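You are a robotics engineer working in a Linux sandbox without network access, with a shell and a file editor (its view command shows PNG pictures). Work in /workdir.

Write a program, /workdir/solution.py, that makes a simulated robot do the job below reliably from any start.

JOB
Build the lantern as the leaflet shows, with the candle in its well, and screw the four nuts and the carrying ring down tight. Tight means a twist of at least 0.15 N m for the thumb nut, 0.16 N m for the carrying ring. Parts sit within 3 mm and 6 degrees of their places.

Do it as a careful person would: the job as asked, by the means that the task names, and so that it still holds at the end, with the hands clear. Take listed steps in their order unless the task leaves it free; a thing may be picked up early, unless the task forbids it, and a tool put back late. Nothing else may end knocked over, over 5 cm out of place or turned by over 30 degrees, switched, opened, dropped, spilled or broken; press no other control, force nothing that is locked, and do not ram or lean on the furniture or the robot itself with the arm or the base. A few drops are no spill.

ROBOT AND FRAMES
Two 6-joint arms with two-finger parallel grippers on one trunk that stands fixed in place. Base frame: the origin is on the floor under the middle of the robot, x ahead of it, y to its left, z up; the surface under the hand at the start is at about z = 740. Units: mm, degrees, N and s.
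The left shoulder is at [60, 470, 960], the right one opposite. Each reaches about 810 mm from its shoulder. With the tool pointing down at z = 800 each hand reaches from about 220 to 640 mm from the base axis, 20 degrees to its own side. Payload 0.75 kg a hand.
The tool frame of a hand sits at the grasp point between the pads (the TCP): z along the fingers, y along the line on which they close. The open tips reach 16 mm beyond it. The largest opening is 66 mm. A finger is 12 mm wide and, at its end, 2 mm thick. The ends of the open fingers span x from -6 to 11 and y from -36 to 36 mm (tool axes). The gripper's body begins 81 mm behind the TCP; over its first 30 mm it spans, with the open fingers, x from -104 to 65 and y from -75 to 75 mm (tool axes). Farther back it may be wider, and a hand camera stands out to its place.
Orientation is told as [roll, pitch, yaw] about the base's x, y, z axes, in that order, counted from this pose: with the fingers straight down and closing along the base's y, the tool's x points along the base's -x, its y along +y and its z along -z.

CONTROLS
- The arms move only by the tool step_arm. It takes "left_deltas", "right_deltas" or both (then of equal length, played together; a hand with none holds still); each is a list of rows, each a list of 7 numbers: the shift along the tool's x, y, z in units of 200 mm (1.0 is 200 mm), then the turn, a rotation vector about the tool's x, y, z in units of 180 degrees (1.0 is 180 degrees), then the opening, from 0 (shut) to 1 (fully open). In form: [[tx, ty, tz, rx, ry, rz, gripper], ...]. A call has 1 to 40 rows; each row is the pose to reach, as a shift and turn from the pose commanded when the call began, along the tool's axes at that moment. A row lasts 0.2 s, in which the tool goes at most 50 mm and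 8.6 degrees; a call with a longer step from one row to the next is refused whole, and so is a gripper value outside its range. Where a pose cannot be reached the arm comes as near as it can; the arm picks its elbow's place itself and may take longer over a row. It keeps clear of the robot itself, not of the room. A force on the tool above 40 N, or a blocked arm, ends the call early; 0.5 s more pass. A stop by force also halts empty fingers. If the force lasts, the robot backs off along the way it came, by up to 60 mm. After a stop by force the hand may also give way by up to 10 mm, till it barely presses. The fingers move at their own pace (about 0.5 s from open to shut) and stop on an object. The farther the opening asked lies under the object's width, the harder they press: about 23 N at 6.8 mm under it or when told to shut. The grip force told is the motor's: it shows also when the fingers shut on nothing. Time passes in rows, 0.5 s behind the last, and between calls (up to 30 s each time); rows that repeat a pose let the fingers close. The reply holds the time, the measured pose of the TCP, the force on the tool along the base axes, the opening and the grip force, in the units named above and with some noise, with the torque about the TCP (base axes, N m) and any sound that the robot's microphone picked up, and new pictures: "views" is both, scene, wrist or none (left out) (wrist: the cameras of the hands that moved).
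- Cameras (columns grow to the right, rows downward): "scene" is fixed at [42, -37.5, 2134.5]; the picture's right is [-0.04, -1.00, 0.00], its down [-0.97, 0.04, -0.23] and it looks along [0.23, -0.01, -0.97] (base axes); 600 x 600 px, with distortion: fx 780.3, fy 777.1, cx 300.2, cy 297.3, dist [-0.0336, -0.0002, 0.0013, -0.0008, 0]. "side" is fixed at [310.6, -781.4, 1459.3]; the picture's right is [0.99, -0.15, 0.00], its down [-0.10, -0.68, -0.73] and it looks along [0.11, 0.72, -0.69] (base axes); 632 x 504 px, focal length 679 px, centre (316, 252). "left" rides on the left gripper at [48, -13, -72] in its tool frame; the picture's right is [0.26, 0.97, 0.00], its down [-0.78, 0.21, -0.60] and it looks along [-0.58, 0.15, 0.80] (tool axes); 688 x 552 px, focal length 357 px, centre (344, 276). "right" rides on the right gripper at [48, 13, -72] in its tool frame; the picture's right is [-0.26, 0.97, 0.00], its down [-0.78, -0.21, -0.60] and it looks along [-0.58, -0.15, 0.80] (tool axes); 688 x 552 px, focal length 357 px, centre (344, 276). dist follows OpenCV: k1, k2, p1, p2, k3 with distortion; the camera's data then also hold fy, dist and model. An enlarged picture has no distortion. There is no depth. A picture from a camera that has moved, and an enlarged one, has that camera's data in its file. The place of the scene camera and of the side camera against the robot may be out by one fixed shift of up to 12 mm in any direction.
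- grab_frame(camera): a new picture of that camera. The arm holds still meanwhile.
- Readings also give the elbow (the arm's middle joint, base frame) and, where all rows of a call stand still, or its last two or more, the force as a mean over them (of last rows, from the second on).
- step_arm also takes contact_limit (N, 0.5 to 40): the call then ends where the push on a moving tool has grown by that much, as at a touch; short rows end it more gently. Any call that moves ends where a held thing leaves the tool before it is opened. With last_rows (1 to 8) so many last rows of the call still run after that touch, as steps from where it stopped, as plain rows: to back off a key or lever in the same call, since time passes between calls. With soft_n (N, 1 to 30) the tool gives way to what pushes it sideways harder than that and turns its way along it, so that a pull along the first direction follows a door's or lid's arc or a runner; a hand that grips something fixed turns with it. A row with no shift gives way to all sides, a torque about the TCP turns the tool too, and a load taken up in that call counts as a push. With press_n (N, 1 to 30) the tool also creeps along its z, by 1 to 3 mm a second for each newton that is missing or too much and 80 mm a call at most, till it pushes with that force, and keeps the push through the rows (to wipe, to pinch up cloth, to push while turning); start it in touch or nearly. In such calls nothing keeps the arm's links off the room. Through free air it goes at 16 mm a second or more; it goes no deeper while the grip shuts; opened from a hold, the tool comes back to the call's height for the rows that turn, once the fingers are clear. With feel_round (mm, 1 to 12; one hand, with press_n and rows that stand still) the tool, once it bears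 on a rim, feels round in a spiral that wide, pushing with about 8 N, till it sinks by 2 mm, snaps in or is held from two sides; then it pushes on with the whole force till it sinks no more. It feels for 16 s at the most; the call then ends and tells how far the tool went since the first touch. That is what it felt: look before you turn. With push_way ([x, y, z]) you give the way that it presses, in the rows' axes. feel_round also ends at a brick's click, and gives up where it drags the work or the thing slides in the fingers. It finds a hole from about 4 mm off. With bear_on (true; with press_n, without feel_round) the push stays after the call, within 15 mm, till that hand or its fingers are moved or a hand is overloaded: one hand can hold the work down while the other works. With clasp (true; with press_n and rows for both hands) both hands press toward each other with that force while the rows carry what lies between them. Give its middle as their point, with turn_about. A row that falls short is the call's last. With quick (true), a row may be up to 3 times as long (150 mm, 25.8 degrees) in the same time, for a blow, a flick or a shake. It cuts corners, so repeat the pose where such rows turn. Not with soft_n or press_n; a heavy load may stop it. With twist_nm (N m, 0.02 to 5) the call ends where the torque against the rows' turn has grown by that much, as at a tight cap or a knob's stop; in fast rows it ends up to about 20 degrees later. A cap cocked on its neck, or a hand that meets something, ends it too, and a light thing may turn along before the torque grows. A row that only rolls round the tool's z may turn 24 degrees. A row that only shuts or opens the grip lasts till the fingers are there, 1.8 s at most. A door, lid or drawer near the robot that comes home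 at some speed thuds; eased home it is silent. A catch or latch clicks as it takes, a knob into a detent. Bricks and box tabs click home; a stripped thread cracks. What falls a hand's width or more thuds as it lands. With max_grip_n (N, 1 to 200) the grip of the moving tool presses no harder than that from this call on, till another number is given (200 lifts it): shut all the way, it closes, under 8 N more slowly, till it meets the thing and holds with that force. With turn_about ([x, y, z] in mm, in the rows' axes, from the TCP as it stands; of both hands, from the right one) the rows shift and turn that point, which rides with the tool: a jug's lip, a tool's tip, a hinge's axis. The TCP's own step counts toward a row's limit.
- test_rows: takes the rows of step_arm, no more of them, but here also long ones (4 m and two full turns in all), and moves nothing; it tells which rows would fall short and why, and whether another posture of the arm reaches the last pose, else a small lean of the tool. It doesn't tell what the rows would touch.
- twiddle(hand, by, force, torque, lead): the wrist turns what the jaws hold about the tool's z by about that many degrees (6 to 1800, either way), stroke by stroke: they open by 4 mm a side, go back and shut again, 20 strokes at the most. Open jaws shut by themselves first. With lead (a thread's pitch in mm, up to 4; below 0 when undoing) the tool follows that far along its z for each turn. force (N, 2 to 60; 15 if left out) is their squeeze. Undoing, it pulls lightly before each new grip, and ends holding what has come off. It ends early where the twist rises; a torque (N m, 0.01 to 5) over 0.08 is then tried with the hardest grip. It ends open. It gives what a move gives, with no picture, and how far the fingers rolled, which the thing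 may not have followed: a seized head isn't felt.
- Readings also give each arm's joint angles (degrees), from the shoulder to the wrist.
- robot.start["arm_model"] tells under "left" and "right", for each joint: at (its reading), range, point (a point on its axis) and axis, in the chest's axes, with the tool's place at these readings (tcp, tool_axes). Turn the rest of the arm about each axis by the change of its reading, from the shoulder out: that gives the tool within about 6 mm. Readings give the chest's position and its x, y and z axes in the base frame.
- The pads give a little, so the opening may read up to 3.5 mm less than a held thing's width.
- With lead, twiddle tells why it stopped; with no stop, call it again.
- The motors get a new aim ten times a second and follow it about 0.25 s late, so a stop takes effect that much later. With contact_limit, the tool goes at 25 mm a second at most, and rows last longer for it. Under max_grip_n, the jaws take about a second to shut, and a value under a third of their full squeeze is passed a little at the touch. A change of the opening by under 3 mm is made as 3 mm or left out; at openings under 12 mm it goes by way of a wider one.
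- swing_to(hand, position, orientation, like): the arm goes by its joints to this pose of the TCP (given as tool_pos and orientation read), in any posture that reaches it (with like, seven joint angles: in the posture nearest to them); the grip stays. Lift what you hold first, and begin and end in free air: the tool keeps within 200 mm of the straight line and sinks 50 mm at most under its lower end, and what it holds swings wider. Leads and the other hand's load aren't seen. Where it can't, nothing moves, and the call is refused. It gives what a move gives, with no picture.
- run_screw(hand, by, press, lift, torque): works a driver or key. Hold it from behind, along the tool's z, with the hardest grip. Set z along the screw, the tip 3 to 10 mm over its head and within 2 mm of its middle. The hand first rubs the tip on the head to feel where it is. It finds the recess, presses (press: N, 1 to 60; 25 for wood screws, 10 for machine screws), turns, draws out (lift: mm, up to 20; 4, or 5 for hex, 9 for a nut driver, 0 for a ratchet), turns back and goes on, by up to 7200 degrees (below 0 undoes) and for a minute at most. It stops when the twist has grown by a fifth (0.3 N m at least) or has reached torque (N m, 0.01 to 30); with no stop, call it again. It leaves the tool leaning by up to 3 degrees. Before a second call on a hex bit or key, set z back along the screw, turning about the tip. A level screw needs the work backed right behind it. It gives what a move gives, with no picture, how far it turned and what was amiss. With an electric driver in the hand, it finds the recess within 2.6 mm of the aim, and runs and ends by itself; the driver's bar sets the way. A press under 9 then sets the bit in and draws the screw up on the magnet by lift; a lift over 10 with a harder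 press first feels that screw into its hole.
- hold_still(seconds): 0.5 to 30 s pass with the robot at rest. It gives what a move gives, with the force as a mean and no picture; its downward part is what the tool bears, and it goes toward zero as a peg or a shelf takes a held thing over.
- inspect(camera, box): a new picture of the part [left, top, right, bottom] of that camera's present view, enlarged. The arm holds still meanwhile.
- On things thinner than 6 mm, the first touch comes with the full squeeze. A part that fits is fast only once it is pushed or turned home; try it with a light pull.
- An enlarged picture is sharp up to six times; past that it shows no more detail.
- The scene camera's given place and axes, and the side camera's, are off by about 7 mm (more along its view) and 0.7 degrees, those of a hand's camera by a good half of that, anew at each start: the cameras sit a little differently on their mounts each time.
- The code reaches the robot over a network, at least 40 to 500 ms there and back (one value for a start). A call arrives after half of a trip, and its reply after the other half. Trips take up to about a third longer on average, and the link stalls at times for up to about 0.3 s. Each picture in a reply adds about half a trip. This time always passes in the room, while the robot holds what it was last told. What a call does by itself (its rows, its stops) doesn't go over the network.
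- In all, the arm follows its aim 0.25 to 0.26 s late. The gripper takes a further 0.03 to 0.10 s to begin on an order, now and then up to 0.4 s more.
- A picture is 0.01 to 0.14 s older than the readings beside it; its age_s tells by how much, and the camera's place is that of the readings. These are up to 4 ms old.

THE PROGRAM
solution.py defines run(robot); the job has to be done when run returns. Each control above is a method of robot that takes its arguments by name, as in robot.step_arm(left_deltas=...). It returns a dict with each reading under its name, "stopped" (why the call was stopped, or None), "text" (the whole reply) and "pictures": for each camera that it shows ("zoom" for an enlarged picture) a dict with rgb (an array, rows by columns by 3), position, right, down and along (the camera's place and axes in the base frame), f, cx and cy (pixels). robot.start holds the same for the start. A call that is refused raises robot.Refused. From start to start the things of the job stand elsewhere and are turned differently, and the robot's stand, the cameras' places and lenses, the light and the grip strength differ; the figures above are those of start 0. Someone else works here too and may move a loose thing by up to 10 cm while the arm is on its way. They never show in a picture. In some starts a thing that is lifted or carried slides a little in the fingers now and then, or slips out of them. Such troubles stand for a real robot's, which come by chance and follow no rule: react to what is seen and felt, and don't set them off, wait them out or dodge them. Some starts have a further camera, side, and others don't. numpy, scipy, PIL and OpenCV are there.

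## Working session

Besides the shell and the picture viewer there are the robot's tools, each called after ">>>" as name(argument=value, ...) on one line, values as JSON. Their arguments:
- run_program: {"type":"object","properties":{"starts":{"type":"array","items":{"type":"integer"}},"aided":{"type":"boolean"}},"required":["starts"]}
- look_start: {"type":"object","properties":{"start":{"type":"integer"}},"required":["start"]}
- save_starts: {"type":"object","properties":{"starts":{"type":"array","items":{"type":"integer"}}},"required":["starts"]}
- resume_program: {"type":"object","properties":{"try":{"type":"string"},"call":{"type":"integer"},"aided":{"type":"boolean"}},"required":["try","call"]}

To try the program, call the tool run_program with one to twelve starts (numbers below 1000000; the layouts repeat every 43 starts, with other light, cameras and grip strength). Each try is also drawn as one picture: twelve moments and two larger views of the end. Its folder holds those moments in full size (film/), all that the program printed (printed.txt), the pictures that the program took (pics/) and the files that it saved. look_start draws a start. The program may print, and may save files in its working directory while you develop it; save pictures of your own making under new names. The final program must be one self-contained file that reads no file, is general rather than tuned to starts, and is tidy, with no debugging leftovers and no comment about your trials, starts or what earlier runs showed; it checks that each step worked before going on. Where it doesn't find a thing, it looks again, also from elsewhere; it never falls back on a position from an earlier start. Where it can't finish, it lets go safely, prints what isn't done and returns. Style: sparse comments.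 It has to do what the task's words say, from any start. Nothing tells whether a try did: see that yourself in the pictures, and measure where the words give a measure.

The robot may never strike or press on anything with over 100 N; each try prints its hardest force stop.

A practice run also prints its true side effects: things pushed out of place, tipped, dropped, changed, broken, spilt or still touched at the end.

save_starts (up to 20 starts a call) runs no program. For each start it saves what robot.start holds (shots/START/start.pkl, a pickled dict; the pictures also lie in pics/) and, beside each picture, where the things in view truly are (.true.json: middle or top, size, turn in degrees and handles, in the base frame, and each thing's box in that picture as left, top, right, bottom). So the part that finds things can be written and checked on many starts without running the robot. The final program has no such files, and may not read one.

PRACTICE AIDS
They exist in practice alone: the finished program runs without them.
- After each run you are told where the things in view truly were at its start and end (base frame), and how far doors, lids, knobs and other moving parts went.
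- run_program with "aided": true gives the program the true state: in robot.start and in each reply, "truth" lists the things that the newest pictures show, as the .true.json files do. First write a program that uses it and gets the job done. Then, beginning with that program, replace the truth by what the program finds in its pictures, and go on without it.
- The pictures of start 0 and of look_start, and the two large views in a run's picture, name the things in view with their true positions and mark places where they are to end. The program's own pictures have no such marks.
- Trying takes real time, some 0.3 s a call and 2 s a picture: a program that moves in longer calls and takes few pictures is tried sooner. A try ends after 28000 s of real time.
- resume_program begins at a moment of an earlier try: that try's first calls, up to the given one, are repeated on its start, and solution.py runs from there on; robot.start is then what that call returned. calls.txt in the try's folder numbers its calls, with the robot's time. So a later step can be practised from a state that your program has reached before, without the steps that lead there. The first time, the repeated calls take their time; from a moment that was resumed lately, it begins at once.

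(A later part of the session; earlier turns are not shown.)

```bash
cd /workdir; cat dev/src/45_find.py dev/src/50_arm.py
```

```text
# ---------------------------------------------------------------- finding things

# Bounds on log(green), log(red / blue) and log(red / green), all against the table's grey.
BROWN, WOOD = ((-1.6, 0.07, 0.05), (-0.42, 0.42, 0.25)), ((-0.5, 0.24, 0.06), (0.4, 0.65, 0.23))
WHITE, GREY = ((0.08, -0.16, -0.08), (1, 0.14, 0.06)), ((-0.55, -0.07, -0.04), (0.18, 0.08, 0.04))
COLOURS = {"base": BROWN, "roof": BROWN, "board": WOOD, "rack": WOOD, "leaflet": WHITE, "post": WHITE, "pane": WHITE,
           "candle": ((-0.25, 0.085, -0.02), (0.7, 0.27, 0.085)), "cowl": ((-2.5, 0.55, 0.36), (0.6, 1.7, 0.85)),
           "nut": ((-1.8, 0.68, 0.08), (0.9, 2.4, 0.35)), "ring": ((-4, -0.3, -0.15), (-0.58, 0.07, 0.05))}
AREA = ((150, -760), (800, 640))


def grid(lo, hi, step, z=TABLE):
    x, y = np.meshgrid(np.arange(lo[0], hi[0], step), np.arange(lo[1], hi[1], step), indexing="ij")
    return np.dstack([x, y, np.full(x.shape, z, float)])


def resting(kind, turn):
    R = rot(turn)
    return pose(-(SHAPES[kind].points @ R[2]).min() * Z, R)


def ways_to_rest(kind):
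    """A part's stable poses on a table, the usual one first, each with the turn after which it looks the same."""
    turns = {"base": [((0, 0, 0), 90)], "board": [((0, 0, 0), 90)], "rack": [((0, 0, 0), 180)],
             "roof": [((0, 0, 0), 90)], "pane": [((90, 0, 0), 180)],
             "post": [((0, 0, 0), 90), ((90, 0, 0), 180)], "ring": [((104, 0, 0), 360), ((0, 0, 0), 180)],
             "candle": [((0, 0, 0), 0), ((90, 0, 0), 360)], "cowl": [((0, 0, 0), 0), ((180, 0, 0), 0)],
             "nut": [((0, 0, 0), 0), ((180, 0, 0), 0), ((90, 0, 0), 180)]}
    return [(resting(kind, turn), period) for turn, period in turns[kind]]


def level(T, ways):
    """The stable pose that is nearest to T."""
    rest = min((r for r, _ in ways), key=lambda r: abs(lean_of(r) - lean_of(T)))
    k = 2 if 30 < lean_of(rest) < 150 else 0
    yaw = np.degrees(np.arctan2(T[1, k], T[0, k]) - np.arctan2(rest[1, k], rest[0, k]))
    return flat(*T[:2, 3], TABLE, yaw) @ rest


class Sight:
    """A picture with its camera, and what of the table it shows."""

    def __init__(self, world, view, camera, enlarge=None):
        self.world, self.view, self.camera, self.enlarge = world, view, camera, enlarge
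        P = grid((250, -400), (650, 400), 8).reshape(-1, 3)
        colours = view.lookup(view.soft, self.pixels(P[self.shows(P)]))
        colours = colours if len(colours) > 200 else view.soft[::4, ::4].reshape(-1, 3)
        plain = (colours[:, 1] > 75) & (np.ptp(colours, axis=1) < 0.18 * colours[:, 1])
        grey = np.median(colours[plain] if plain.any() else colours, 0)
        r, g, b = np.log((view.soft + 2) / (grey + 2)).transpose(2, 0, 1)
        self.tones = np.dstack([g, r - b, r - g])

    def pixels(self, P):
        return self.view.pixels(apply(inv(self.camera.T), P))

    def shows(self, P, but=()):
        return self.world.unhidden(self.view, apply(inv(self.camera.T), P), self.world.screens(self.camera, but))

    def mask(self, bounds):
        return ((self.tones > bounds[0]) & (self.tones < bounds[1])).all(2).astype(np.float32)

    def unexplained(self, kind):
        """Where the kind's colour shows and no known thing of that colour accounts for it."""
        mask = self.mask(COLOURS[kind])
        known = [(T, s) for b in self.world.bodies if COLOURS[b.kind] == COLOURS[kind] for T, s in b.solids()]
        known += [(T, s) for arm in self.world.arms.values() for T, s in arm.solids()] + [(np.eye(4), PLATFORM)]
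        for T, solid in known:
            P = apply(inv(self.camera.T) @ T, solid.points)
            if P[:, 2].min() > 5:
                outline = cv2.convexHull(np.clip(self.view.pixels(P), -5000, 5000).astype(np.int32))
                cv2.fillConvexPoly(mask, outline, 0)
        return mask

    def blobs(self, kind, ways, area=AREA):
        """Poses on the table at which a part would cover its colour, with the table round it; the best first."""
        view, shape = self.view, SHAPES[kind]
        own, table = self.unexplained(kind), self.mask(GREY)
        solids = shape.solids if kind == "ring" else shape.solids[:1]
        size = 2 * max(s.radius for s in solids)
        inner = np.vstack([s.middle + 0.8 * (s.skin(size / 7) - s.middle) for s in solids])
        inner = inner[rng.permutation(len(inner))[:70]]
        hull, middle = np.vstack([s.points for s in solids]), shape.middle
        places = grid(*area, np.clip(size / 16, 2.5, 16)).reshape(-1, 3)
        places = places[apply(inv(self.camera.T), places)[:, 2] > 30]
        places = places[view.inside(self.pixels(places), -view.w / 4)]
        if not len(places):
            return []
        scale = view.f[0] / np.median(norm(places - self.camera.p))
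        near = cv2.blur(own, (max(3, int(size * scale * 0.7)),) * 2)
        outward = np.array([heading(a)[:2] for a in range(0, 360, 24)])
        found = []
        for rest, period in ways:
            at = places[view.lookup(near, self.pixels(places + apply(rest, middle)[2] * Z)) > 0.12]
            for yaw in np.arange(-period / 2, period / 2, 10) if period else [0]:
                T = flat(0, 0, 0, yaw) @ shifted(rest, -apply(rest, middle) * (1, 1, 0))
                uv = self.pixels(at[:, None] + apply(T, inner))
                seen = view.inside(uv, 0)
                score = (view.lookup(own, uv) * seen).sum(1) / np.maximum(seen.sum(1), 0.7 * len(inner))
                best = np.argsort(-score)[:400]
                uv = self.pixels(at[best, None] + apply(T, hull))
                corners = np.take_along_axis(uv, (uv @ outward.T).argmax(1)[..., None], 1)
                uv = corners + (1.5 + 3 * scale) * outward
                score = score[best] * (0.45 + 0.55 * view.lookup(table, uv).mean(1)) - 0.5 * view.lookup(own, uv).mean(1)
                found += [(s, at[k], T) for s, k in zip(score, best) if s > 0.2]
        picked = []
        for score, place, T in sorted(found, key=lambda f: -f[0]):
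            if len(picked) < 8 and all(norm(place - other) > 0.6 * size for _, other, _ in picked):
                picked.append((score, place, T))
        return [(score, shifted(T, place)) for score, place, T in picked]

    def close_up(self, bodies):
        """An enlarged picture of the bodies, if the camera is far from them."""
        if self.enlarge is None:
            return self.view
        uv = self.pixels(np.vstack([apply(b.T, b.shape.points) for b in bodies]))
        half = int(np.clip(np.ptp(uv, axis=0).max() / 2 + 14, 55, 220))
        u, v = np.clip((uv.min(0) + uv.max(0)) / 2, half, (self.view.w - half, self.view.h - half)).astype(int).tolist()
        return self.enlarge([u - half, v - half, u + half, v + half])

    def confirms(self, body, least=0.6, near=None):
        group = body.load()
        return self.world.measure(self.close_up(group), self.camera, group, least, noise=ROUGH_NOISE, near=near).good

    def finds_in(self, body, seats):
        """Looks for a lost body in some seats or slots."""
        for seat in seats:
            body.put(seat.local @ flat(0, 0, 4 * seat.thread), seat.parent, (0.7, 0.7, 2.5, 0.7, 0.7, 2))
            body.found = True
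            if body.kind == "ring":
                self.world.rewind(self.close_up([body]), self.camera, body)
            if self.confirms(body, 0.7):
                return True
        body.forget()
        return False

    def track(self, body):
        """Finds a body that was pushed away, with all that stands on it, by its edges."""
        start, trials = body.T, []
        for shift in grid((-90, -90), (91, 91), 45, 0).reshape(-1, 3):
            body.rest(shifted(start, shift), 40, 20)
            fit = self.world.fit(self.view, self.camera, body.load(), ROUGH_NOISE, (20, 12))
            trials.append((fit.hits / (fit.count + 15), body.T @ twist(fit.x)))
        body.rest(level(max(trials, key=lambda t: t[0])[1], ways_to_rest(body.kind)), 20, 10)
        if not self.confirms(body, near=(4, 4)):
            body.rest(start, 6, 4)

    def discover(self, body, ways, area=AREA):
        """Looks for a body that is not yet found, by its colour first and then by its edges."""
        trials, group = [], body.load()
        for score, T in self.blobs(body.kind, ways, area):
            body.rest(T, 40, 30)
            if self.shows(apply(T, body.shape.points), group + self.world.parts["pane"]).mean() > 0.3:
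                fit = self.world.fit(self.view, self.camera, group, ROUGH_NOISE, (6, 6))
                trials.append((score + fit.hits / (fit.count + 10), T @ twist(fit.x) if fit.share > 0.5 else T))
        for score, T in sorted(trials, key=lambda t: -t[0])[:3]:
            body.rest(level(T, ways), 40, 30)
            if score > 0.7 and self.confirms(body, near=(5, 8)):
                return True
        body.forget()
        return False

    def table_front(self):
        """How near to the robot the table is seen to come."""
        nearest = min(apply(b.T, b.shape.points)[:, 0].min() for b in self.world.bodies)
        P = grid((150, -380), (nearest + 8, 380), 3)[::-1]
        seen = self.shows(P.reshape(-1, 3)).reshape(P.shape[:2])
        tone = self.view.lookup(self.tones[..., 0], self.pixels(P))
        for k in range(2, len(P) - 2):
            both = seen[k - 2:k + 3].all(0)
            if both.sum() < 30 or np.median(np.ptp(tone[k - 2:k + 3, both], axis=0)) > 0.06:
                return min(P[k, 0, 0], nearest)
        return min(170, nearest)

    def find_leaflet(self):
        """It stands behind the parts and faces the robot."""
        leaflet, white = self.world.one("leaflet"), self.mask(WHITE)
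        places = np.array([b.p for b in self.world.bodies])
        inner = leaflet.shape.middle + 0.95 * (leaflet.shape.solids[0].skin(25) - leaflet.shape.middle)
        trials = []
        for x in (20, 90, 160):
            for y in (-100, 0, 100, 200):
                leaflet.rest(flat(places[:, 0].max() + x, self.world.one("base").p[1] + y, TABLE), 200, 15)
                fit = self.world.fit(self.view, self.camera, [leaflet], near=(40, 9))
                T = leaflet.T @ twist(fit.x)
                trials.append((fit.hits / (fit.count + 15) + 0.5 * self.view.lookup(white, self.pixels(apply(T, inner))).mean(), T))
        score, T = max(trials, key=lambda t: t[0])
        leaflet.rest(flat(*T[:2, 3], TABLE, yaw_of(T)), 4, 1)
        if score < 0.6:
            leaflet.forget()
        return leaflet.found


# ---------------------------------------------------------------- the arms

FRICTION = np.array([0.15, 0.65, 0.3, 0.15, 0.2, 0.2])
STIFFNESS = np.array([43, 265, 227, 78, 37, 10.4])
LOWEST = np.array([-150, -95, 25, -110, 12, -165])
HIGHEST = np.array([150, 66, 170, 110, 121, 165])
PARKED = np.array([-70.0, -35, 110, 0, 95, -50])
FLEX = np.array([0.3, 0.3, 0.3, 0.06, 0.06, 0.06])


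def between(A, B, t):
    return pose(A[:3, 3] + t * (B[:3, 3] - A[:3, 3]), A[:3, :3] @ rot(t * rotvec(inv(A) @ B)))


def strides(arms, a, b):
    """The aims that lead from a to b in rows that are short enough."""
    x = np.array([untwist(inv(forward(arm.hand, p)) @ forward(arm.hand, q)) for arm, p, q in zip(arms, a, b)])
    ends = np.linspace(a, b, 2 + int(max(norm(x[:, :3]).max() / 46, norm(x[:, 3:]).max() / 8)))
    return [b] if len(ends) == 2 else [aim for p, q in zip(ends, ends[1:]) for aim in strides(arms, p, q)]


def play(paths, free=True, **options):
    """Takes arms along paths of joint readings, leading each joint by its friction. Returns why they stopped, if so."""
    arms = list(paths)
    count = max(map(len, paths.values()))
    todo = [np.array([paths[arm][min(k, len(paths[arm]) - 1)] for arm in arms]) for k in range(count)]
    while todo:
        start = before = np.array([arm.q for arm in arms])
        aims = [np.array([arm.aim for arm in arms])]
        lead = aims[0] - start
        while todo and len(aims) < 36:
            lead = np.clip(lead + 4 * (todo[0] - before), -FRICTION, FRICTION)
            before = todo.pop(0)
            aims += strides(arms, aims[-1], before + lead)
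        if len(aims) > 41:
            todo.insert(0, before)
        aims = np.array(aims[1:41])
        rows = {arm.hand + "_deltas": arm.rows(aims[:, k]) for k, arm in enumerate(arms)}
        reply = arms[0].robot.step_arm(**rows, **options)
        for k, arm in enumerate(arms):
            arm.read(reply)
            arm.aim = arm.q.copy() if reply["stopped"] else aims[-1, k]
            if free and not reply["stopped"]:
                lag = arm.aim - arm.q
                stuck = lag - np.clip(lag, -1.3 * FRICTION, 1.3 * FRICTION)
                arm.aim = arm.aim - np.where(abs(arm.q - start[k]) > 0.15, 0.7 * (lag - lead[k]), stuck)
        if reply["stopped"]:
            return reply["stopped"]
    return None


class Arm:
    def __init__(self, robot, world, hand):
        self.robot, self.world, self.hand = robot, world, hand
        read = self.read_pose(robot.start)
        self.mount = inv(read) @ View(robot.start["pictures"][hand]).told
        self.joints = Joints(world, hand, inverse(hand, read))
        self.wrist = Frame(world, np.eye(4), self.joints, (1.2, 1.2, 0.7, 0.3, 0.3, 0.3))
        self.tool = Frame(world, np.eye(4), self.wrist, FLEX)
        self.camera = Frame(world, self.mount, self.tool, (2.8, 2.8, 4.9, 0.25, 0.25, 0.25))
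        self.aim = self.q.copy()
        self.read(robot.start)
        self.opening, self.width, self.view = MAX_GAP, 0.0, None
        world.arms[hand] = self

    @property
    def q(self):
        return self.joints.q

    @property
    def T(self):
        return self.tool.T

    @property
    def held(self):
        return next((b for b in self.world.bodies if b.parent is self.tool), None)

    @property
    def parked(self):
        return abs(self.q - PARKED).max() < 8

    @property
    def gripping(self):
        return self.opening == 0 and max(self.width - 4.5, 0.6) < self.gap < self.width + 2.5

    def read_pose(self, reply):
        turn = Rotation.from_euler("xyz", reply[self.hand + "_orientation"], degrees=True)
        return pose(reply[self.hand + "_tool_pos"], turn.as_matrix() @ TOOL_DOWN)

    def read(self, reply):
        self.gap = reply[self.hand + "_finger_gap"]
        self.force = np.array(reply.get(self.hand + "_mean force", reply[self.hand + "_contact_force"]))
        self.torque = reply[self.hand + "_moment"][2]
        self.arrive(self.read_pose(reply), np.delete(reply[self.hand + "_joint angles"], 2))
        return reply

    def arrive(self, read, near):
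        q = inverse(self.hand, read, near)
        keep, at = np.exp(-norm(q - self.q) / 40), self.tool.at
        self.world.P[at] *= keep
        self.world.P[:, at] *= keep
        self.tool.loosen(FLEX * np.sqrt(1 - keep ** 2))
        self.tool.local = twist(keep * untwist(self.tool.local))
        self.joints.q = q
        self.joints.correct(0)

    def picture(self):
        self.view = View(self.robot.grab_frame(camera=self.hand)["pictures"][self.hand])
        self.arrive(self.view.told @ inv(self.mount), self.q)
        return self.view

    def sight_fingers(self, view):
        """Fixes the camera's place on the hand by the fingertips in its picture."""
        H = self.tool.jacobian_in(self.camera)
        cov = H @ self.world.P @ H.T + FIT_NOISE
        edges = self.world.edges(view, [(fingertips_shape(self.gap), np.eye(4))], [])
        fit = match(view, inv(self.camera.local), edges, cov, cov)
        if fit.share > 0.7:
            self.world.absorb(H, cov, fit.x, fit.info)
        return fit.share > 0.7

    def fingers(self, T):
        return [(T @ pose(side * self.gap / 2 * Y), solid) for side, solid in FINGERS.items()]

    def solids(self, q=None):
        q = self.q if q is None else q
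        T, points, limbs = self.pose_at(q), chain(self.hand, q + self.joints.offsets)[2], []
        for a, b in (points[1:3], points[2:4]):
            z = unit(b - a)
            y = unit(np.cross(Z, z))
            limbs.append((pose(a, np.array([np.cross(y, z), y, z]).T), LIMB))
        return self.fingers(T) + [(T, s) for s in PALM + [LENS]] + limbs

    def skin(self, q=None):
        return np.vstack([apply(T, solid.skin(20)) for T, solid in self.solids(q)])

    def solve(self, T):
        """The readings at which the tool truly has the pose T."""
        nominal = shifted(inv(self.joints.parent.T) @ T @ inv(self.wrist.local @ self.tool.local), shoulder(self.hand))
        return inverse(self.hand, nominal) - self.joints.offsets

    def pose_at(self, q):
        flange = shifted(forward(self.hand, q + self.joints.offsets), -shoulder(self.hand))
        return self.joints.parent.T @ flange @ self.wrist.local @ self.tool.local

    def strain(self, T):
        """How awkward each of the poses T is; infinite where the arm cannot take it."""
        q = self.solve(T)
        cost = ((np.maximum(60 - q[..., 2], 0) / 20) ** 2 + (q[..., 3] / 70) ** 2 + ((180 - lean_of(T)) / 28) ** 2
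                + (np.maximum(35 - q[..., 4], 0) / 15) ** 2 + (np.maximum(abs(q[..., 5]) - 110, 0) / 35) ** 2)
        return np.where(((q > LOWEST) & (q < HIGHEST)).all(-1), cost, np.inf)

    def play(self, path, **options):
        return play({self: path}, **options)

    def rows(self, aims):
        back = inv(forward(self.hand, self.aim))
        return [[*map(float, untwist(back @ forward(self.hand, q)) / (200, 200, 200, 180, 180, 180)),
                 self.opening / MAX_GAP] for q in aims]

    def line(self, T, step=30.0, start=None):
        A = self.T if start is None else start
        x = untwist(inv(A) @ T)
        n = int(max(1, np.ceil(norm(x[:3]) / step), np.ceil(norm(x[3:]) / min(6, step))))
        return [self.solve(between(A, T, (k + 1) / n)) for k in range(n)]

    def curve(self, corners, step=38.0):
        """Rows along straight pieces in joint space, eased at both ends."""
        qs = np.vstack([np.linspace(a, b, 25)[1:] for a, b in zip([self.q] + corners, corners)])
        qs = np.vstack([self.q, qs])
        poses = [forward(self.hand, q) for q in qs]
        steps = np.array([untwist(inv(A) @ B) for A, B in zip(poses, poses[1:])])
        effort = np.max([norm(steps[:, :3]) / step, norm(steps[:, 3:]) / 7.2, abs(np.diff(qs, axis=0)).max(1) / 14], 0)
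        effort = np.r_[0, np.cumsum(effort + 1e-9)]
        pace = np.ones(int(np.ceil(effort[-1])) + 1)
        pace[[0, -1]] = 0.5
        marks = np.cumsum(pace) / pace.sum() * effort[-1]
        return list(np.array([np.interp(marks, effort, q) for q in qs.T]).T)

    def move(self, T, step=30.0, **options):
        path = self.line(T, step)
        return self.play(path + path[-1:], **options)

    def settle(self, T, point=(0, 0, 0), within=0.6, tries=6):
        """Corrects until a point of the tool is within so many mm of where it lies with the tool at T."""
        for _ in range(tries):
            miss = apply(T, point) - apply(self.T, point)
            if norm(miss * (1, 1, 0.6)) < within and norm(rotvec(inv(self.T) @ T)) < 0.3 + within / 2:
                return True
            if self.move(T):
                break
        return False

    def sway(self, T, point, press, reach, turn=(0, 0), rows=12, lead_in=()):
        """Bears down from T with a force that grows from press[0] to press[1], while a point of the tool
        sways by reach in all directions, rocks by turn[0] and twists by turn[1]."""
        q, at = self.solve(T), apply(T, point)
        _, axes, pivots = chain(self.hand, q + self.joints.offsets)
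        J = np.cross(axes, at - pivots) / 1000
        give = np.degrees(J / STIFFNESS[:, None])
        soft = give[:, :2] * np.array([1, 0, 0, 1, 1, 1])[:, None]
        soft = soft @ np.linalg.inv(1000 * np.radians(J[:, :2].T @ soft))
        sink = -give[:, 2] + 0.5 * soft @ (1000 * np.radians(J[:, :2].T @ give[:, 2]))
        spin = np.array([self.solve(turned(T, axis, at)) - q for axis in (X, Y, Z)]).T
        path, phase = list(lead_in), rng.uniform(0, 360)
        for k in range(1, rows + 1):
            force, size = (np.interp(k, (1, rows), x) for x in (press, reach))
            side = np.sin(k * np.pi / 3) * heading(phase + 11 * k)
            angles = turn[0] * np.cross(side, Z) + turn[1] * np.sin(k * np.pi / 4) * Z
            path.append(q + force * sink + soft @ (size * side[:2]) + spin @ angles)
        return self.play(path + path[-1:], free=False)

    def roll(self, angle, step, **options):
        """Turns the wrist alone; a positive angle tightens."""
        ends = np.linspace(0, angle * SIDE[self.hand], int(abs(angle) / step) + 2)[1:]
        aims = self.aim + np.outer(np.r_[ends, ends[-1]], np.arange(6) == 5)
        reply = self.read(self.robot.step_arm(**{self.hand + "_deltas": self.rows(aims)}, **options))
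        self.aim = self.q.copy() if reply["stopped"] else aims[-1]
        return reply["stopped"]

    def bear(self, force):
        """Pushes what the hand holds with about this force."""
        _, axes, pivots = chain(self.hand, self.q + self.joints.offsets)
        levers = np.cross(axes, apply(self.T, PAD) - pivots) / 1000
        self.play([self.q + np.degrees(levers @ force / STIFFNESS)], free=False)

    def twist_felt(self):
        return np.mean([self.read(self.robot.hold_still(seconds=0.5))[self.hand + "_moment"][2] for _ in range(4)])

    def shut(self, width):
        self.width = width
        self.grip(0)

    def rise(self, height):
        self.move(self.pose_at(raised(self, self.T, self.T[2, 3] + height)), step=15)

    def grip(self, opening):
        self.opening = opening
        self.read(self.robot.step_arm(**{self.hand + "_deltas": self.rows([self.aim] * 2)}))
```

```bash
cd /workdir; cat dev/src/60_plan.py dev/src/70_hands.py
```

```text
# ---------------------------------------------------------------- planning

FINGER_SKIN = {side: solid.skin(5) for side, solid in FINGERS.items()}
PALM_SKIN = np.vstack([solid.skin(14) for solid in PALM + [LENS]])
LANTERN = np.vstack([Solid(box((-72, -72, 0), (72, 72, 158))).skin(4), Solid(prism(28, 150, 210)).skin(4)])


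def hand_points(gap):
    return np.vstack([P + side * gap / 2 * Y for side, P in FINGER_SKIN.items()] + [PALM_SKIN])


class Relief:
    """The heights of all that stands on the table, widened by a margin."""
    CELL, ORIGIN, SIZE = 2.0, np.array([-300, -1100]), (700, 1100)

    def __init__(self, world, but=(), site=None, walls=np.zeros((0, 3))):
        P = [apply(b.T, b.shape.skin) for b in world.bodies if b not in but and b.parent not in world.tools]
        P = np.vstack(P + [walls + 1000 * Z] + ([] if site is None else [apply(site, LANTERN)]))
        self.plain, self.widened, self.known = np.full(self.SIZE, TABLE, np.float32), {}, {}
        (x0, x1), (y0, y1) = self.cells(PLATFORM.points[[0, -1]])
        self.plain[x0:x1, y0:y1] = PLATFORM.points[-1, 2] + 28
        np.maximum.at(self.plain, self.cells(P), P[:, 2])

    def cells(self, P):
        at = np.clip((P[..., :2] - self.ORIGIN) / self.CELL, 0, np.array(self.SIZE) - 1).astype(int)
        return at[..., 0], at[..., 1]

    def height(self, P, margin):
        if margin not in self.widened:
            size = 2 * int(round(margin / self.CELL)) + 1
            self.widened[margin] = cv2.dilate(self.plain, cv2.getStructuringElement(cv2.MORPH_ELLIPSE, (size, size)))
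        return self.widened[margin][self.cells(P)]

    def room(self, P, margin):
        return (P[..., 2] - self.height(P, margin)).min(-1)

    def crowding(self, T, gap, least=4):
        """How tight it is for a hand at T; infinite with less than the least margin."""
        key = (gap, least, *np.rint(T[:3] * (100, 100, 100, 2)).ravel())
            P = apply(T, hand_points(gap))
            P[-len(PALM_SKIN):, 2] -= 4
            steps = ((least, np.inf), (8, 2.7), (16, 0.7))
            self.known[key] = next((cost for margin, cost in steps if self.room(P, margin) < 0.2), 0)


class Grasps:
    """Ways to hold a part: the tool's pose in its frame to take it, and once the pads have squared it."""

    def __init__(self, width, yaws, tilts, spots, skews=(0,), clearance=9, deeper=0):
        self.width, self.opening = width, min(width + 2 * clearance, MAX_GAP)
        taken, held, costs = [], [], []
        for spot, cost in spots:
            spot = spot if np.ndim(spot) == 2 else pose(spot)
            for yaw in yaws:
                for tilt in tilts:
                    for skew_by in skews:
                        G = pose(R=rot(tilt * Y) @ TOOL_DOWN) @ pose(deeper * Z - PAD)
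                        taken.append(spot @ flat(0, 0, 0, yaw + skew_by) @ G)
                        held.append(spot @ flat(0, 0, 0, yaw) @ G)
                        costs.append(cost + abs(skew_by))
        self.taken, self.held, self.costs = map(np.array, (taken, held, costs))


def both_ways(*tilts):
    return [0] + [sign * t for t in tilts for sign in (1, -1)]


def hoop_spots():
    """Where the hoop of a lying ring can be pinched."""
    rest = ways_to_rest("ring")[0][0]
    for angle in range(-100, 101, 25):
        out = rot(angle * Y) @ Z
        x, y, z = apply(rest, 28.7 * Z + 15 * out)
        across = rest[:3, :3] @ out
        for height in (3.6, 5.2, 7):
            yield inv(rest) @ flat(x, y, height, np.degrees(np.arctan2(-across[0], across[1]))), 3 + abs(height - z + 1) / 2


ROUND, SQUARE = range(0, 360, 15), range(0, 360, 90)
STEEP, FLAT = both_ways(12, 22, 31, 39, 46), both_ways(45, 55, 65, 78, 90, 106)[1:]
GRASPS = {
    "post": Grasps(22, SQUARE, STEEP, [((0, 0, 62), 0), ((0, 0, 78), 0.5), ((0, 0, 95), 1.5), ((0, 0, 106), 3)]),
    "pane": Grasps(3, (0, 180), STEEP + [55, -55], [((0, 0, 76), 0), ((0, 0, 84), 0.5), ((0, 0, 92), 2), ((0, 0, 102), 4)]
                   + [((x, 0, z), z / 12) for x in (-22, 22) for z in (84, 102)], (0, 8, -8, 15, -15), 11),
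    "candle": Grasps(44, ROUND, STEEP, [((0, 0, 42), 0), ((0, 0, 51), 0.7)], clearance=8),
    "roof": Grasps(34, SQUARE, STEEP, [((0, 0, 27), 0), ((0, 0, 33), 1)]),
    "cowl": Grasps(54, ROUND, STEEP, [((0, 0, 3.6), 0), ((0, 0, 5.2), 0.3), ((0, 0, 7.5), 1.5)]),
    "nut": Grasps(20.5, ROUND, STEEP, [((0, 0, 7), 0), ((0, 0, 9), 1)]),
    "ring": Grasps(24, (0, 180), STEEP, [((0, 0, 5), 0), ((0, 0, 7), 0.5)]),
    "base": Grasps(5.5, ROUND, STEEP, [((0, 0, 128), 0)], clearance=11),
}
ROLLED = [side + roll for side in (90, 270) for roll in both_ways(11, 22, 33)]
LYING_GRASPS = {
    "post": [Grasps(22, (90, 270), FLAT, [((0, 0, 75), 0), ((0, 0, 100), 1)], deeper=3)],
    "candle": [Grasps(44, ROUND, FLAT, [((0, 0, 40), 0)], clearance=8, deeper=8)],
    "nut": [Grasps(20.5, ROUND, FLAT + both_ways(120, 135, 148)[1:], [((0, 0, 7.5), 0), ((0, 0, 5), 1)], deeper=1)],
    "ring": [Grasps(24, ROLLED, FLAT + [122, -122, 138, -138], [((0, 0, 6), 0)], clearance=12, deeper=4.5),
             Grasps(6, (0, 180), STEEP, hoop_spots(), clearance=6.5)],
}


class Move:
    """One way to take a part to a pose."""

    def __init__(self, cost, arm, grasps, k, target):
        self.cost, self.arm, self.target = cost, arm, target
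        self.taken, self.held, self.width, self.opening = grasps.taken[k], grasps.held[k], grasps.width, grasps.opening


def grasps_for(body, T):
    return [GRASPS[body.kind]] if lean_of(T) < 30 else LYING_GRASPS.get(body.kind, [])


def standoff(body, T, tool):
    """How far above its grasp the hand is clear of a body at T."""
    return max(30.0, apply(T, body.shape.points)[:, 2].max() + 14 - apply(tool, TIP * Z)[..., 2])


def upright(arm, points):
    """Poses of a hand that points straight down, with its pads at the points and its wrist not rolled."""
    out = unit((points - shoulder(arm.hand)) * (1, 1, 0))
    T = np.zeros(out.shape[:-1] + (4, 4))
    T[..., :3, 0], T[..., :3, 1], T[..., :3, 2], T[..., :3, 3], T[..., 3, 3] = -out, np.cross(Z, out), -Z, points + PAD[2] * Z, 1
    return T


def move_costs(arm, grasps, T, targets, rise, watched):
    """How awkward each grasp is for each target. A watched move is better with the camera looking down."""
    picks = T @ grasps.taken
    costs = grasps.costs + arm.strain(picks) + 0.3 * arm.strain(shifted(picks, 50 * Z)) + 8 * abs(picks[:, 2, 1])
    ks = np.flatnonzero(np.isfinite(costs) & (abs(picks[:, 2, 1]) < 0.2) & (lean_of(picks) > 120))
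    puts = targets[None] @ grasps.held[ks, None]
    table = np.full((len(picks), len(targets)), np.inf)
    table[ks] = (costs[ks, None] + 0.5 * (arm.strain(puts) + arm.strain(shifted(puts, rise * Z)))
                 + abs(arm.solve(puts)[..., 5] - arm.solve(picks[ks])[:, None, 5]) / 150
                 + watched * (np.maximum(-puts[..., 2, 0] - 0.15, 0) / 0.13) ** 2)
    return table


def release(relief, body, T, fresh):
    """The cost of letting a part go with the hand at T, and how far above T that is best done.
    A pane that comes fresh to its grooves can slide down the last bit by itself."""
    gap, least = GRASPS[body.kind].width + 8, 8 if body.kind == "candle" else 4
    heights = (20, 10, 0) if fresh and body.kind == "pane" else (0,)
    return min(((relief.crowding(shifted(T, h * Z), gap, least) + h / 10, h) for h in heights), key=lambda pair: pair[0])


def plan_move(arms, body, T, targets, rise, before, after, watched=False, margin=4):
    """The best way to take a body from T to one of the targets, arriving from rise mm above it."""
    best, limit = None, 45
    for grasps in grasps_for(body, T)[:1 if watched else 2]:
        costs = np.array([move_costs(arm, grasps, T, np.array(targets), rise, watched) + 0.5 * (arm.q[0] < -30)
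                          for arm in arms])
        for a, k, j in zip(*np.unravel_index(np.argsort(costs, axis=None), costs.shape)):
            if costs[a, k, j] >= limit:
                break
            cost = costs[a, k, j] + before.crowding(T @ grasps.taken[k], grasps.opening, margin)
            if cost < limit:
                cost += release(after, body, targets[j] @ grasps.held[k], norm((T - targets[j])[:2, 3]) > 15)[0]
            if cost < limit:
                best, limit = Move(cost, arms[a], grasps, k, targets[j]), cost
    return best


def least_costs(arms, body, targets, rise):
    """For each target, how awkward the best watched move of a body is, whatever stands about."""
    return np.min([np.full(len(targets), 25)] + [move_costs(arm, grasps, body.T, np.array(targets), rise, True).min(0)
                                                 for arm in arms for grasps in grasps_for(body, body.T)[:1]], 0)


def plan_carry(arms, base, site, relief):
    """How both hands can take the base by two opposite rods: the poses it goes through and each hand's grasp."""
    grasps, outline, best = GRASPS["base"], base.shape.solids[0].skin(8), (np.inf, None, None)
    hand = hand_points(grasps.opening)[::4]
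    for turn in wrap(yaw_of(site) - yaw_of(base.T), 90) + np.array([0, 90, -90]):
        for late in (0, 0.8, 0.4):
            ts = np.linspace(0, 1, 16)
            way = np.array([flat(*base.p + t * (site[:3, 3] - base.p), yaw_of(base.T) + turn * np.clip((t - late) / (1 - late), 0, 1))
                            for t in ts])
            lift = 16 + max(relief.height(apply(T, outline), 8).max() for T in way) - TABLE
            for a, b in CORNERS:
                cost, holds = abs(turn) / 30 + late + (lift / 20) ** 2, []
                for arm, rod in zip(arms, (flat(50 * a, 50 * b, 0), flat(-50 * a, -50 * b, 0))):
                    G = rod @ grasps.held
                    apart = ((hand @ G[:, :3, :3].transpose(0, 2, 1) + G[:, None, :3, 3]) @ unit(rod[:3, 3])).min(1)
                    costs = sum(arm.strain(shifted(T @ G, lift * Z)) for T in way[::5]) / 2 + np.maximum(45 - apart, 0) / 5
                    costs[apart < 25] = np.inf
                    k = next((k for k in np.argsort(costs)[:20]
                              if all(np.isfinite(relief.crowding(T @ G[k], grasps.opening)) for T in way[::15])), None)
                    cost += np.inf if k is None else costs[k]
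                    holds.append(G[k])
                if cost < best[0]:
                    best = cost, [way[0], *shifted(way, lift * Z), way[-1]], holds
    return best


def raised(arm, T, z):
    """Joint angles for T lifted to z, drawn in toward the shoulder where that is out of reach."""
    T = shifted(T, max(z - T[2, 3], 0) * Z)
    w = apply(T, -HAND * Z) - shoulder(arm.hand)
    spare = np.sqrt(max(597 ** 2 - w[2] ** 2, 1)) - norm(w[:2])
    return np.clip(arm.solve(shifted(T, min(spare, 0) * unit(w * (1, 1, 0)))), LOWEST, HIGHEST)


def route(arm, q, relief, floor=0):
    """The corners of a way to the joint angles q that clears the table's things."""
    load = [apply(b.local, b.shape.hull) for b in arm.world.bodies if b.parent is arm.tool]
    P = np.vstack([hand_points(max(arm.gap, arm.opening))[::3]] + load)

    def room(q):
        return relief.room(apply(arm.pose_at(q), P), 16)

    start, end = arm.T, arm.pose_at(q)
    best = None
    for z in range(int(max(min(start[2, 3], end[2, 3]), floor)), 1240, 25):
        tops = [raised(arm, T, z) if T[2, 3] < z else at for T, at in ((start, arm.q), (end, q))]
        count = int(max(norm(start[:3, 3] - end[:3, 3]) / 18, abs(tops[0] - tops[1]).max() / 7)) + 2
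        least = min(room(at) for at in np.linspace(*tops, count))
        if best is None or least > best[0]:
            best = least, z
        if least > (12 if count < 5 else 24):
            break
    up, down = ([raised(arm, T, z) for z in np.arange(best[1], T[2, 3] + 5, -45)] for T in (start, end))
    return up[::-1] + down + [q]


# ---------------------------------------------------------------- seeing and handling

BIG = ("base", "rack", "board", "roof")
SMALL = ("candle", "cowl", "nut", "ring")


class Moved(Trouble):
    """A part is not where it was planned to be taken."""


class Hands:
    """Looking, travelling, taking and letting go."""

    def __init__(self, robot):
        self.robot, self.world = robot, World()
        self.arms = [Arm(robot, self.world, hand) for hand in SIDE]
        self.base = self.world.one("base")
        self.cameras = {name: Frame(self.world, View(picture).told, None, (7, 7, 12, 0.7, 0.7, 0.7))
                        for name, picture in robot.start["pictures"].items() if name not in SIDE}
        self.front, self.area, self.places = 170.0, AREA, None

    def sight(self, name):
        def enlarge(box):
            return View(self.robot.inspect(camera=name, box=box)["pictures"]["zoom"])
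        return Sight(self.world, View(self.robot.grab_frame(camera=name)["pictures"][name]), self.cameras[name], enlarge)

    def look(self, arm, *wanted, wary=True):
        """Corrects the estimate by a picture of the hand's camera. Returns the bodies that were seen."""
        world, view, camera, seen = self.world, arm.picture(), arm.camera, []
        marks = [b for b in world.bodies if b.kind in BIG and b.parent is None]
        apart = [b for b in wanted if b not in marks]
        if max(np.sqrt(np.diag(b.doubt_in(camera))[:3]).max() for b in marks[:2]) > 6:
            world.measure(view, camera, [b for mark in marks for b in mark.load()], noise=ROUGH_NOISE, least=0.45)
        for body in sorted(marks, key=lambda b: b in wanted):
            group = [b for b in body.load() if b.kind != "pane" and not any(map(b.under, apart))]
            if world.measure(view, camera, group if body is self.base else [body], wary=wary and body in wanted).good:
                seen.append(body)
        for body in apart:
            edge_on = body.kind == "pane" and abs(unit(camera.p - body.middle) @ body.T[:3, 1]) < 0.3
            group = [b for b in body.load() if b is body or b not in apart]
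            if world.measure(view, camera, group, 0.5, wary and body is apart[-1],
                             noise=EDGE_ON_NOISE if edge_on else FIT_NOISE).good:
                seen.append(body)
        return seen

    def eyes(self, arm, body):
        """This hand and one that stands by, the one that sees the body better first."""
        eyes = [arm] + [other for other in self.arms if other is not arm and not other.parked]
        return eyes[::-1] if body.kind == "pane" else eyes

    def sees(self, arm, body):
        seen = False
        for eye in self.eyes(arm, body):
            seen |= body in self.look(eye, body, wary=not seen)
        return seen

    def stand_by(self, arm, point, facing=None):
        """Brings the free hand to where it sees a point from the side, clear of the working arm."""
        other = next(other for other in self.arms if other is not arm)
        self.park(other)
        relief, lens = Relief(self.world, walls=arm.skin()), other.camera.local
        ray, options = lens[:3, :3] @ unit((0, -0.25, 1)), []
        for toward in range(0, 360, 12):
            for tilt in (22, 32, 42):
                R = rot(toward * Z) @ rot(-tilt * Y) @ TOOL_DOWN
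                askew = 0 if facing is None else 1 - abs(R @ ray @ facing)
                options += [(12 * askew ** 2 + far / 60, pose(point - R @ (lens[:3, 3] + far * ray), R))
                            for far in (230, 270, 310, 360) if askew < 0.6]
        costs, poses = map(np.array, zip(*options))
        costs = costs + 0.5 * other.strain(poses)
        for q in other.solve(poses[np.argsort(costs)[:np.isfinite(costs).sum()]]):
            if relief.room(other.skin(q), 40) > 25:
                path = other.curve(route(other, q, Relief(self.world), 1050))
                if all(relief.room(other.skin(at), 30) > 10 for at in path):
                    return other.play(path + path[-1:])

    def park(self, *arms):
        arms = [arm for arm in arms if not arm.parked]
        if arms:
            relief = Relief(self.world) if self.world.bodies else None
            play({arm: arm.curve(route(arm, PARKED, relief, 1050) if relief else [raised(arm, arm.T, 1060), PARKED])
                  for arm in arms})

    def travel(self, arm, T, alone=True):
        if alone:
            self.park(*(other for other in self.arms if other is not arm))
        floor = 1050 if arm.q[0] < -30 else 0
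        path = arm.curve(route(arm, arm.solve(T), Relief(self.world), floor))
        if arm.play(path + path[-1:]):
            raise Trouble("the arm was stopped on its way")

    def vantage(self, arm, point, distance=290, roll=0, lowest=1000):
        """A pose from which the hand's camera shows a point above the fingers."""
        toward = np.degrees(np.arctan2(*(point - shoulder(arm.hand))[1::-1]))
        ray = arm.camera.local[:3, :3] @ unit((0, -0.3, 1))
        poses = []
        for yaw in range(-150, 151, 30):
            for tilt in range(-15, 50, 15):
                R = rot(tilt * np.cross(-Z, heading(toward))) @ rot((0, 0, toward + yaw)) @ TOOL_DOWN
                poses += [(abs(yaw - roll) / 25 + abs(far - distance) / 40,
                           pose(point - R @ (arm.camera.local[:3, 3] + far * ray), R))
                          for far in range(distance - 40, distance + 200, 40)]
        costs, poses = map(np.array, zip(*poses))
        costs = costs + arm.strain(poses) + np.where(poses[:, 2, 3] < lowest, np.inf, 0)
        return poses[costs.argmin()] if np.isfinite(costs.min()) else None

    def nearest_arm(self, point):
        return min(self.arms, key=lambda arm: norm(point - shoulder(arm.hand)))

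    def best_arm(self, point):
        return min(self.arms, key=lambda arm: arm.strain(upright(arm, point)))

    def calibrate(self, arm):
        """Learns how the arm's readings are out, from views of the parts with the wrist in several postures."""
        marks = [b for b in self.world.bodies if b.kind in BIG]
        point = (self.base.p + min(marks, key=lambda b: norm(b.p - shoulder(arm.hand))).p) / 2
        for roll in (-90, 0, 90):
            self.travel(arm, self.vantage(arm, point, 330, roll))
            arm.sight_fingers(arm.picture())
            self.look(arm)

    def discover(self, sight, bodies, any_way=False):
        """Looks for the lost ones of some bodies in a picture: in seats that they were near, on the table, in other seats."""
        world, given_up = self.world, set()
        for body in bodies:
            if not body.found and body.kind not in given_up:
                last, ways = body.T, ways_to_rest(body.kind)[:None if any_way or body.tumbled else 1]
                seats = [s for s in world.slots.get(body.kind, []) + world.seats.get(body.kind, [])
                         if self.places is not None and s.empty]
                near = [s for s in seats if norm(s.T[:3, 3] - body.p) < 30 or min(s.T[2, 3], body.p[2]) > TABLE + 130]
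                if not (sight.finds_in(body, near) or sight.discover(body, ways, self.area)
                        or sight.finds_in(body, [s for s in seats if s not in near])):
                    body.local = last
                    given_up.add(body.kind)
        return all(body.found for body in bodies)

    def search(self, bodies):
        """Looks for lost things with the fixed cameras, and then with the hands from many places."""
        if all(body.found for body in bodies):
            return
        self.park(*self.arms)
        if any(self.discover(self.sight(name), bodies) for name in self.cameras):
            return
        points = grid((240, -520), (660, 460), 190).reshape(-1, 3)
        lost = next(body for body in bodies if not body.found)
        points = sorted(points, key=lambda point: norm(point - lost.p))
        for roll in (0, 120):
            for point in sorted(points[:6], key=lambda p: p[1]) + sorted(points[6:], key=lambda p: p[1]):
                arm = self.nearest_arm(point)
                T = self.vantage(arm, point, roll=roll)
                if T is not None:
                    self.travel(arm, T)
                    if self.base.found:
                        self.look(arm)
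                    if self.discover(Sight(self.world, arm.picture(), arm.camera), bodies, any_way=roll > 0):
                        return
        raise Trouble(f"the {next(body.kind for body in bodies if not body.found)} was not found")

    def map_table(self):
        """The places between the parts, and in front of them, where something may be set down."""
        P = np.vstack([apply(b.T, b.shape.points) for b in self.world.bodies if b.kind != "leaflet"])[:, :2]
        self.area = np.maximum(P.min(0) - 130, AREA[0]), np.minimum(P.max(0) + 130, AREA[1])
        P = np.vstack([P, P * (0, 1)])
        planes = ConvexHull(P).equations
        places = grid((max(self.front + 35, 225), AREA[0][1]), AREA[1], 12).reshape(-1, 3)
        self.places = places[(places[:, :2] @ planes[:, :2].T + planes[:, 2]).max(1) < -20]

    def read_grooves(self, post, view, camera, bonus, noise=FIT_NOISE):
        """Turns a post's estimate to where its grooves fit best."""
        others = [post.local @ flat(0, 0, 0, yaw) for yaw in (90, 180, 270)]
        if self.world.prefer(view, camera, post, others, bonus, noise):
            post.put(post.local, post.parent, (1, 1, 0.3, 0.2, 0.2, 1.5))

    def set_down(self, arm, body, target):
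        """Stands a held body on the table."""
        self.travel(arm, shifted(target, 25 * Z) @ inv(body.local))
        self.check_hold(arm, body)
        body.slacken(2)
        self.look(arm, body)
        T = target @ inv(body.local)
        arm.move(shifted(T, 3 * Z), step=10)
        arm.sway(T, PAD, (1, 2), (0, 0), rows=2, lead_in=arm.line(T, 2))
        self.let_go(arm, body, arm.width + 14)
        body.rest(level(body.T, ways_to_rest(body.kind)), 3, 4)
        self.confirm(arm, body)

    def approach(self, arm, body, T, alone=True):
        """Brings a hand to T, over a body, and makes sure that the body is still there."""
        before = body.T
        self.travel(arm, T, alone)
        body.nudge(1.5, 1.5)
        self.confirm(arm, body)
        if body.kind == "post":
            self.read_grooves(body, arm.view, arm.camera, 3)
        if norm(body.p - before[:3, 3]) > 12 or norm(rotvec(inv(before) @ body.T)) > 12:
            raise Moved(f"the {body.kind} has moved")

    def reach_for(self, move, body):
        goal = body.T @ move.taken
        move.arm.opening = move.opening
        self.approach(move.arm, body, shifted(goal, standoff(body, body.T, goal) * Z))

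    def confirm(self, arm, body):
        """Makes sure that a body is at or near its estimate."""
        if not self.sees(arm, body):
            body.forget()
            found = self.discover(Sight(self.world, arm.view, arm.camera), [body])
            raise (Moved if found else Trouble)(f"the {body.kind} is not where it was")
        body.tumbled = False

    def close_on(self, move, body):
        arm, goal = move.arm, body.T @ move.taken
        arm.move(shifted(goal, 4 * Z), step=18)
        arm.move(goal, step=3)
        arm.settle(goal, PAD, 1.5, 2)
        arm.shut(move.width)
        if not arm.gripping:
            body.nudge(5, 5)
            raise Trouble(f"the {body.kind} was not grasped")
        body.pinch, body.tumbled = move.held, True
        body.square(arm.tool)

    def lift(self, arm, body):
        arm.move(shifted(arm.T, (34 if body.kind in ("pane", "post") else 22) * Z), step=15)
        self.check_hold(arm, body)

    @staticmethod
    def check_hold(arm, body):
        if not arm.gripping:
            raise Trouble(f"the {body.kind} is not in the fingers")

    def let_go(self, arm, body, opening):
        """Eases off, opens and draws the hand up."""
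        arm.play([arm.q], free=False)
        body.attach(None)
        arm.grip(min(opening, MAX_GAP))
        arm.move(shifted(arm.T, standoff(body, body.T, arm.T) * Z), step=15)
```

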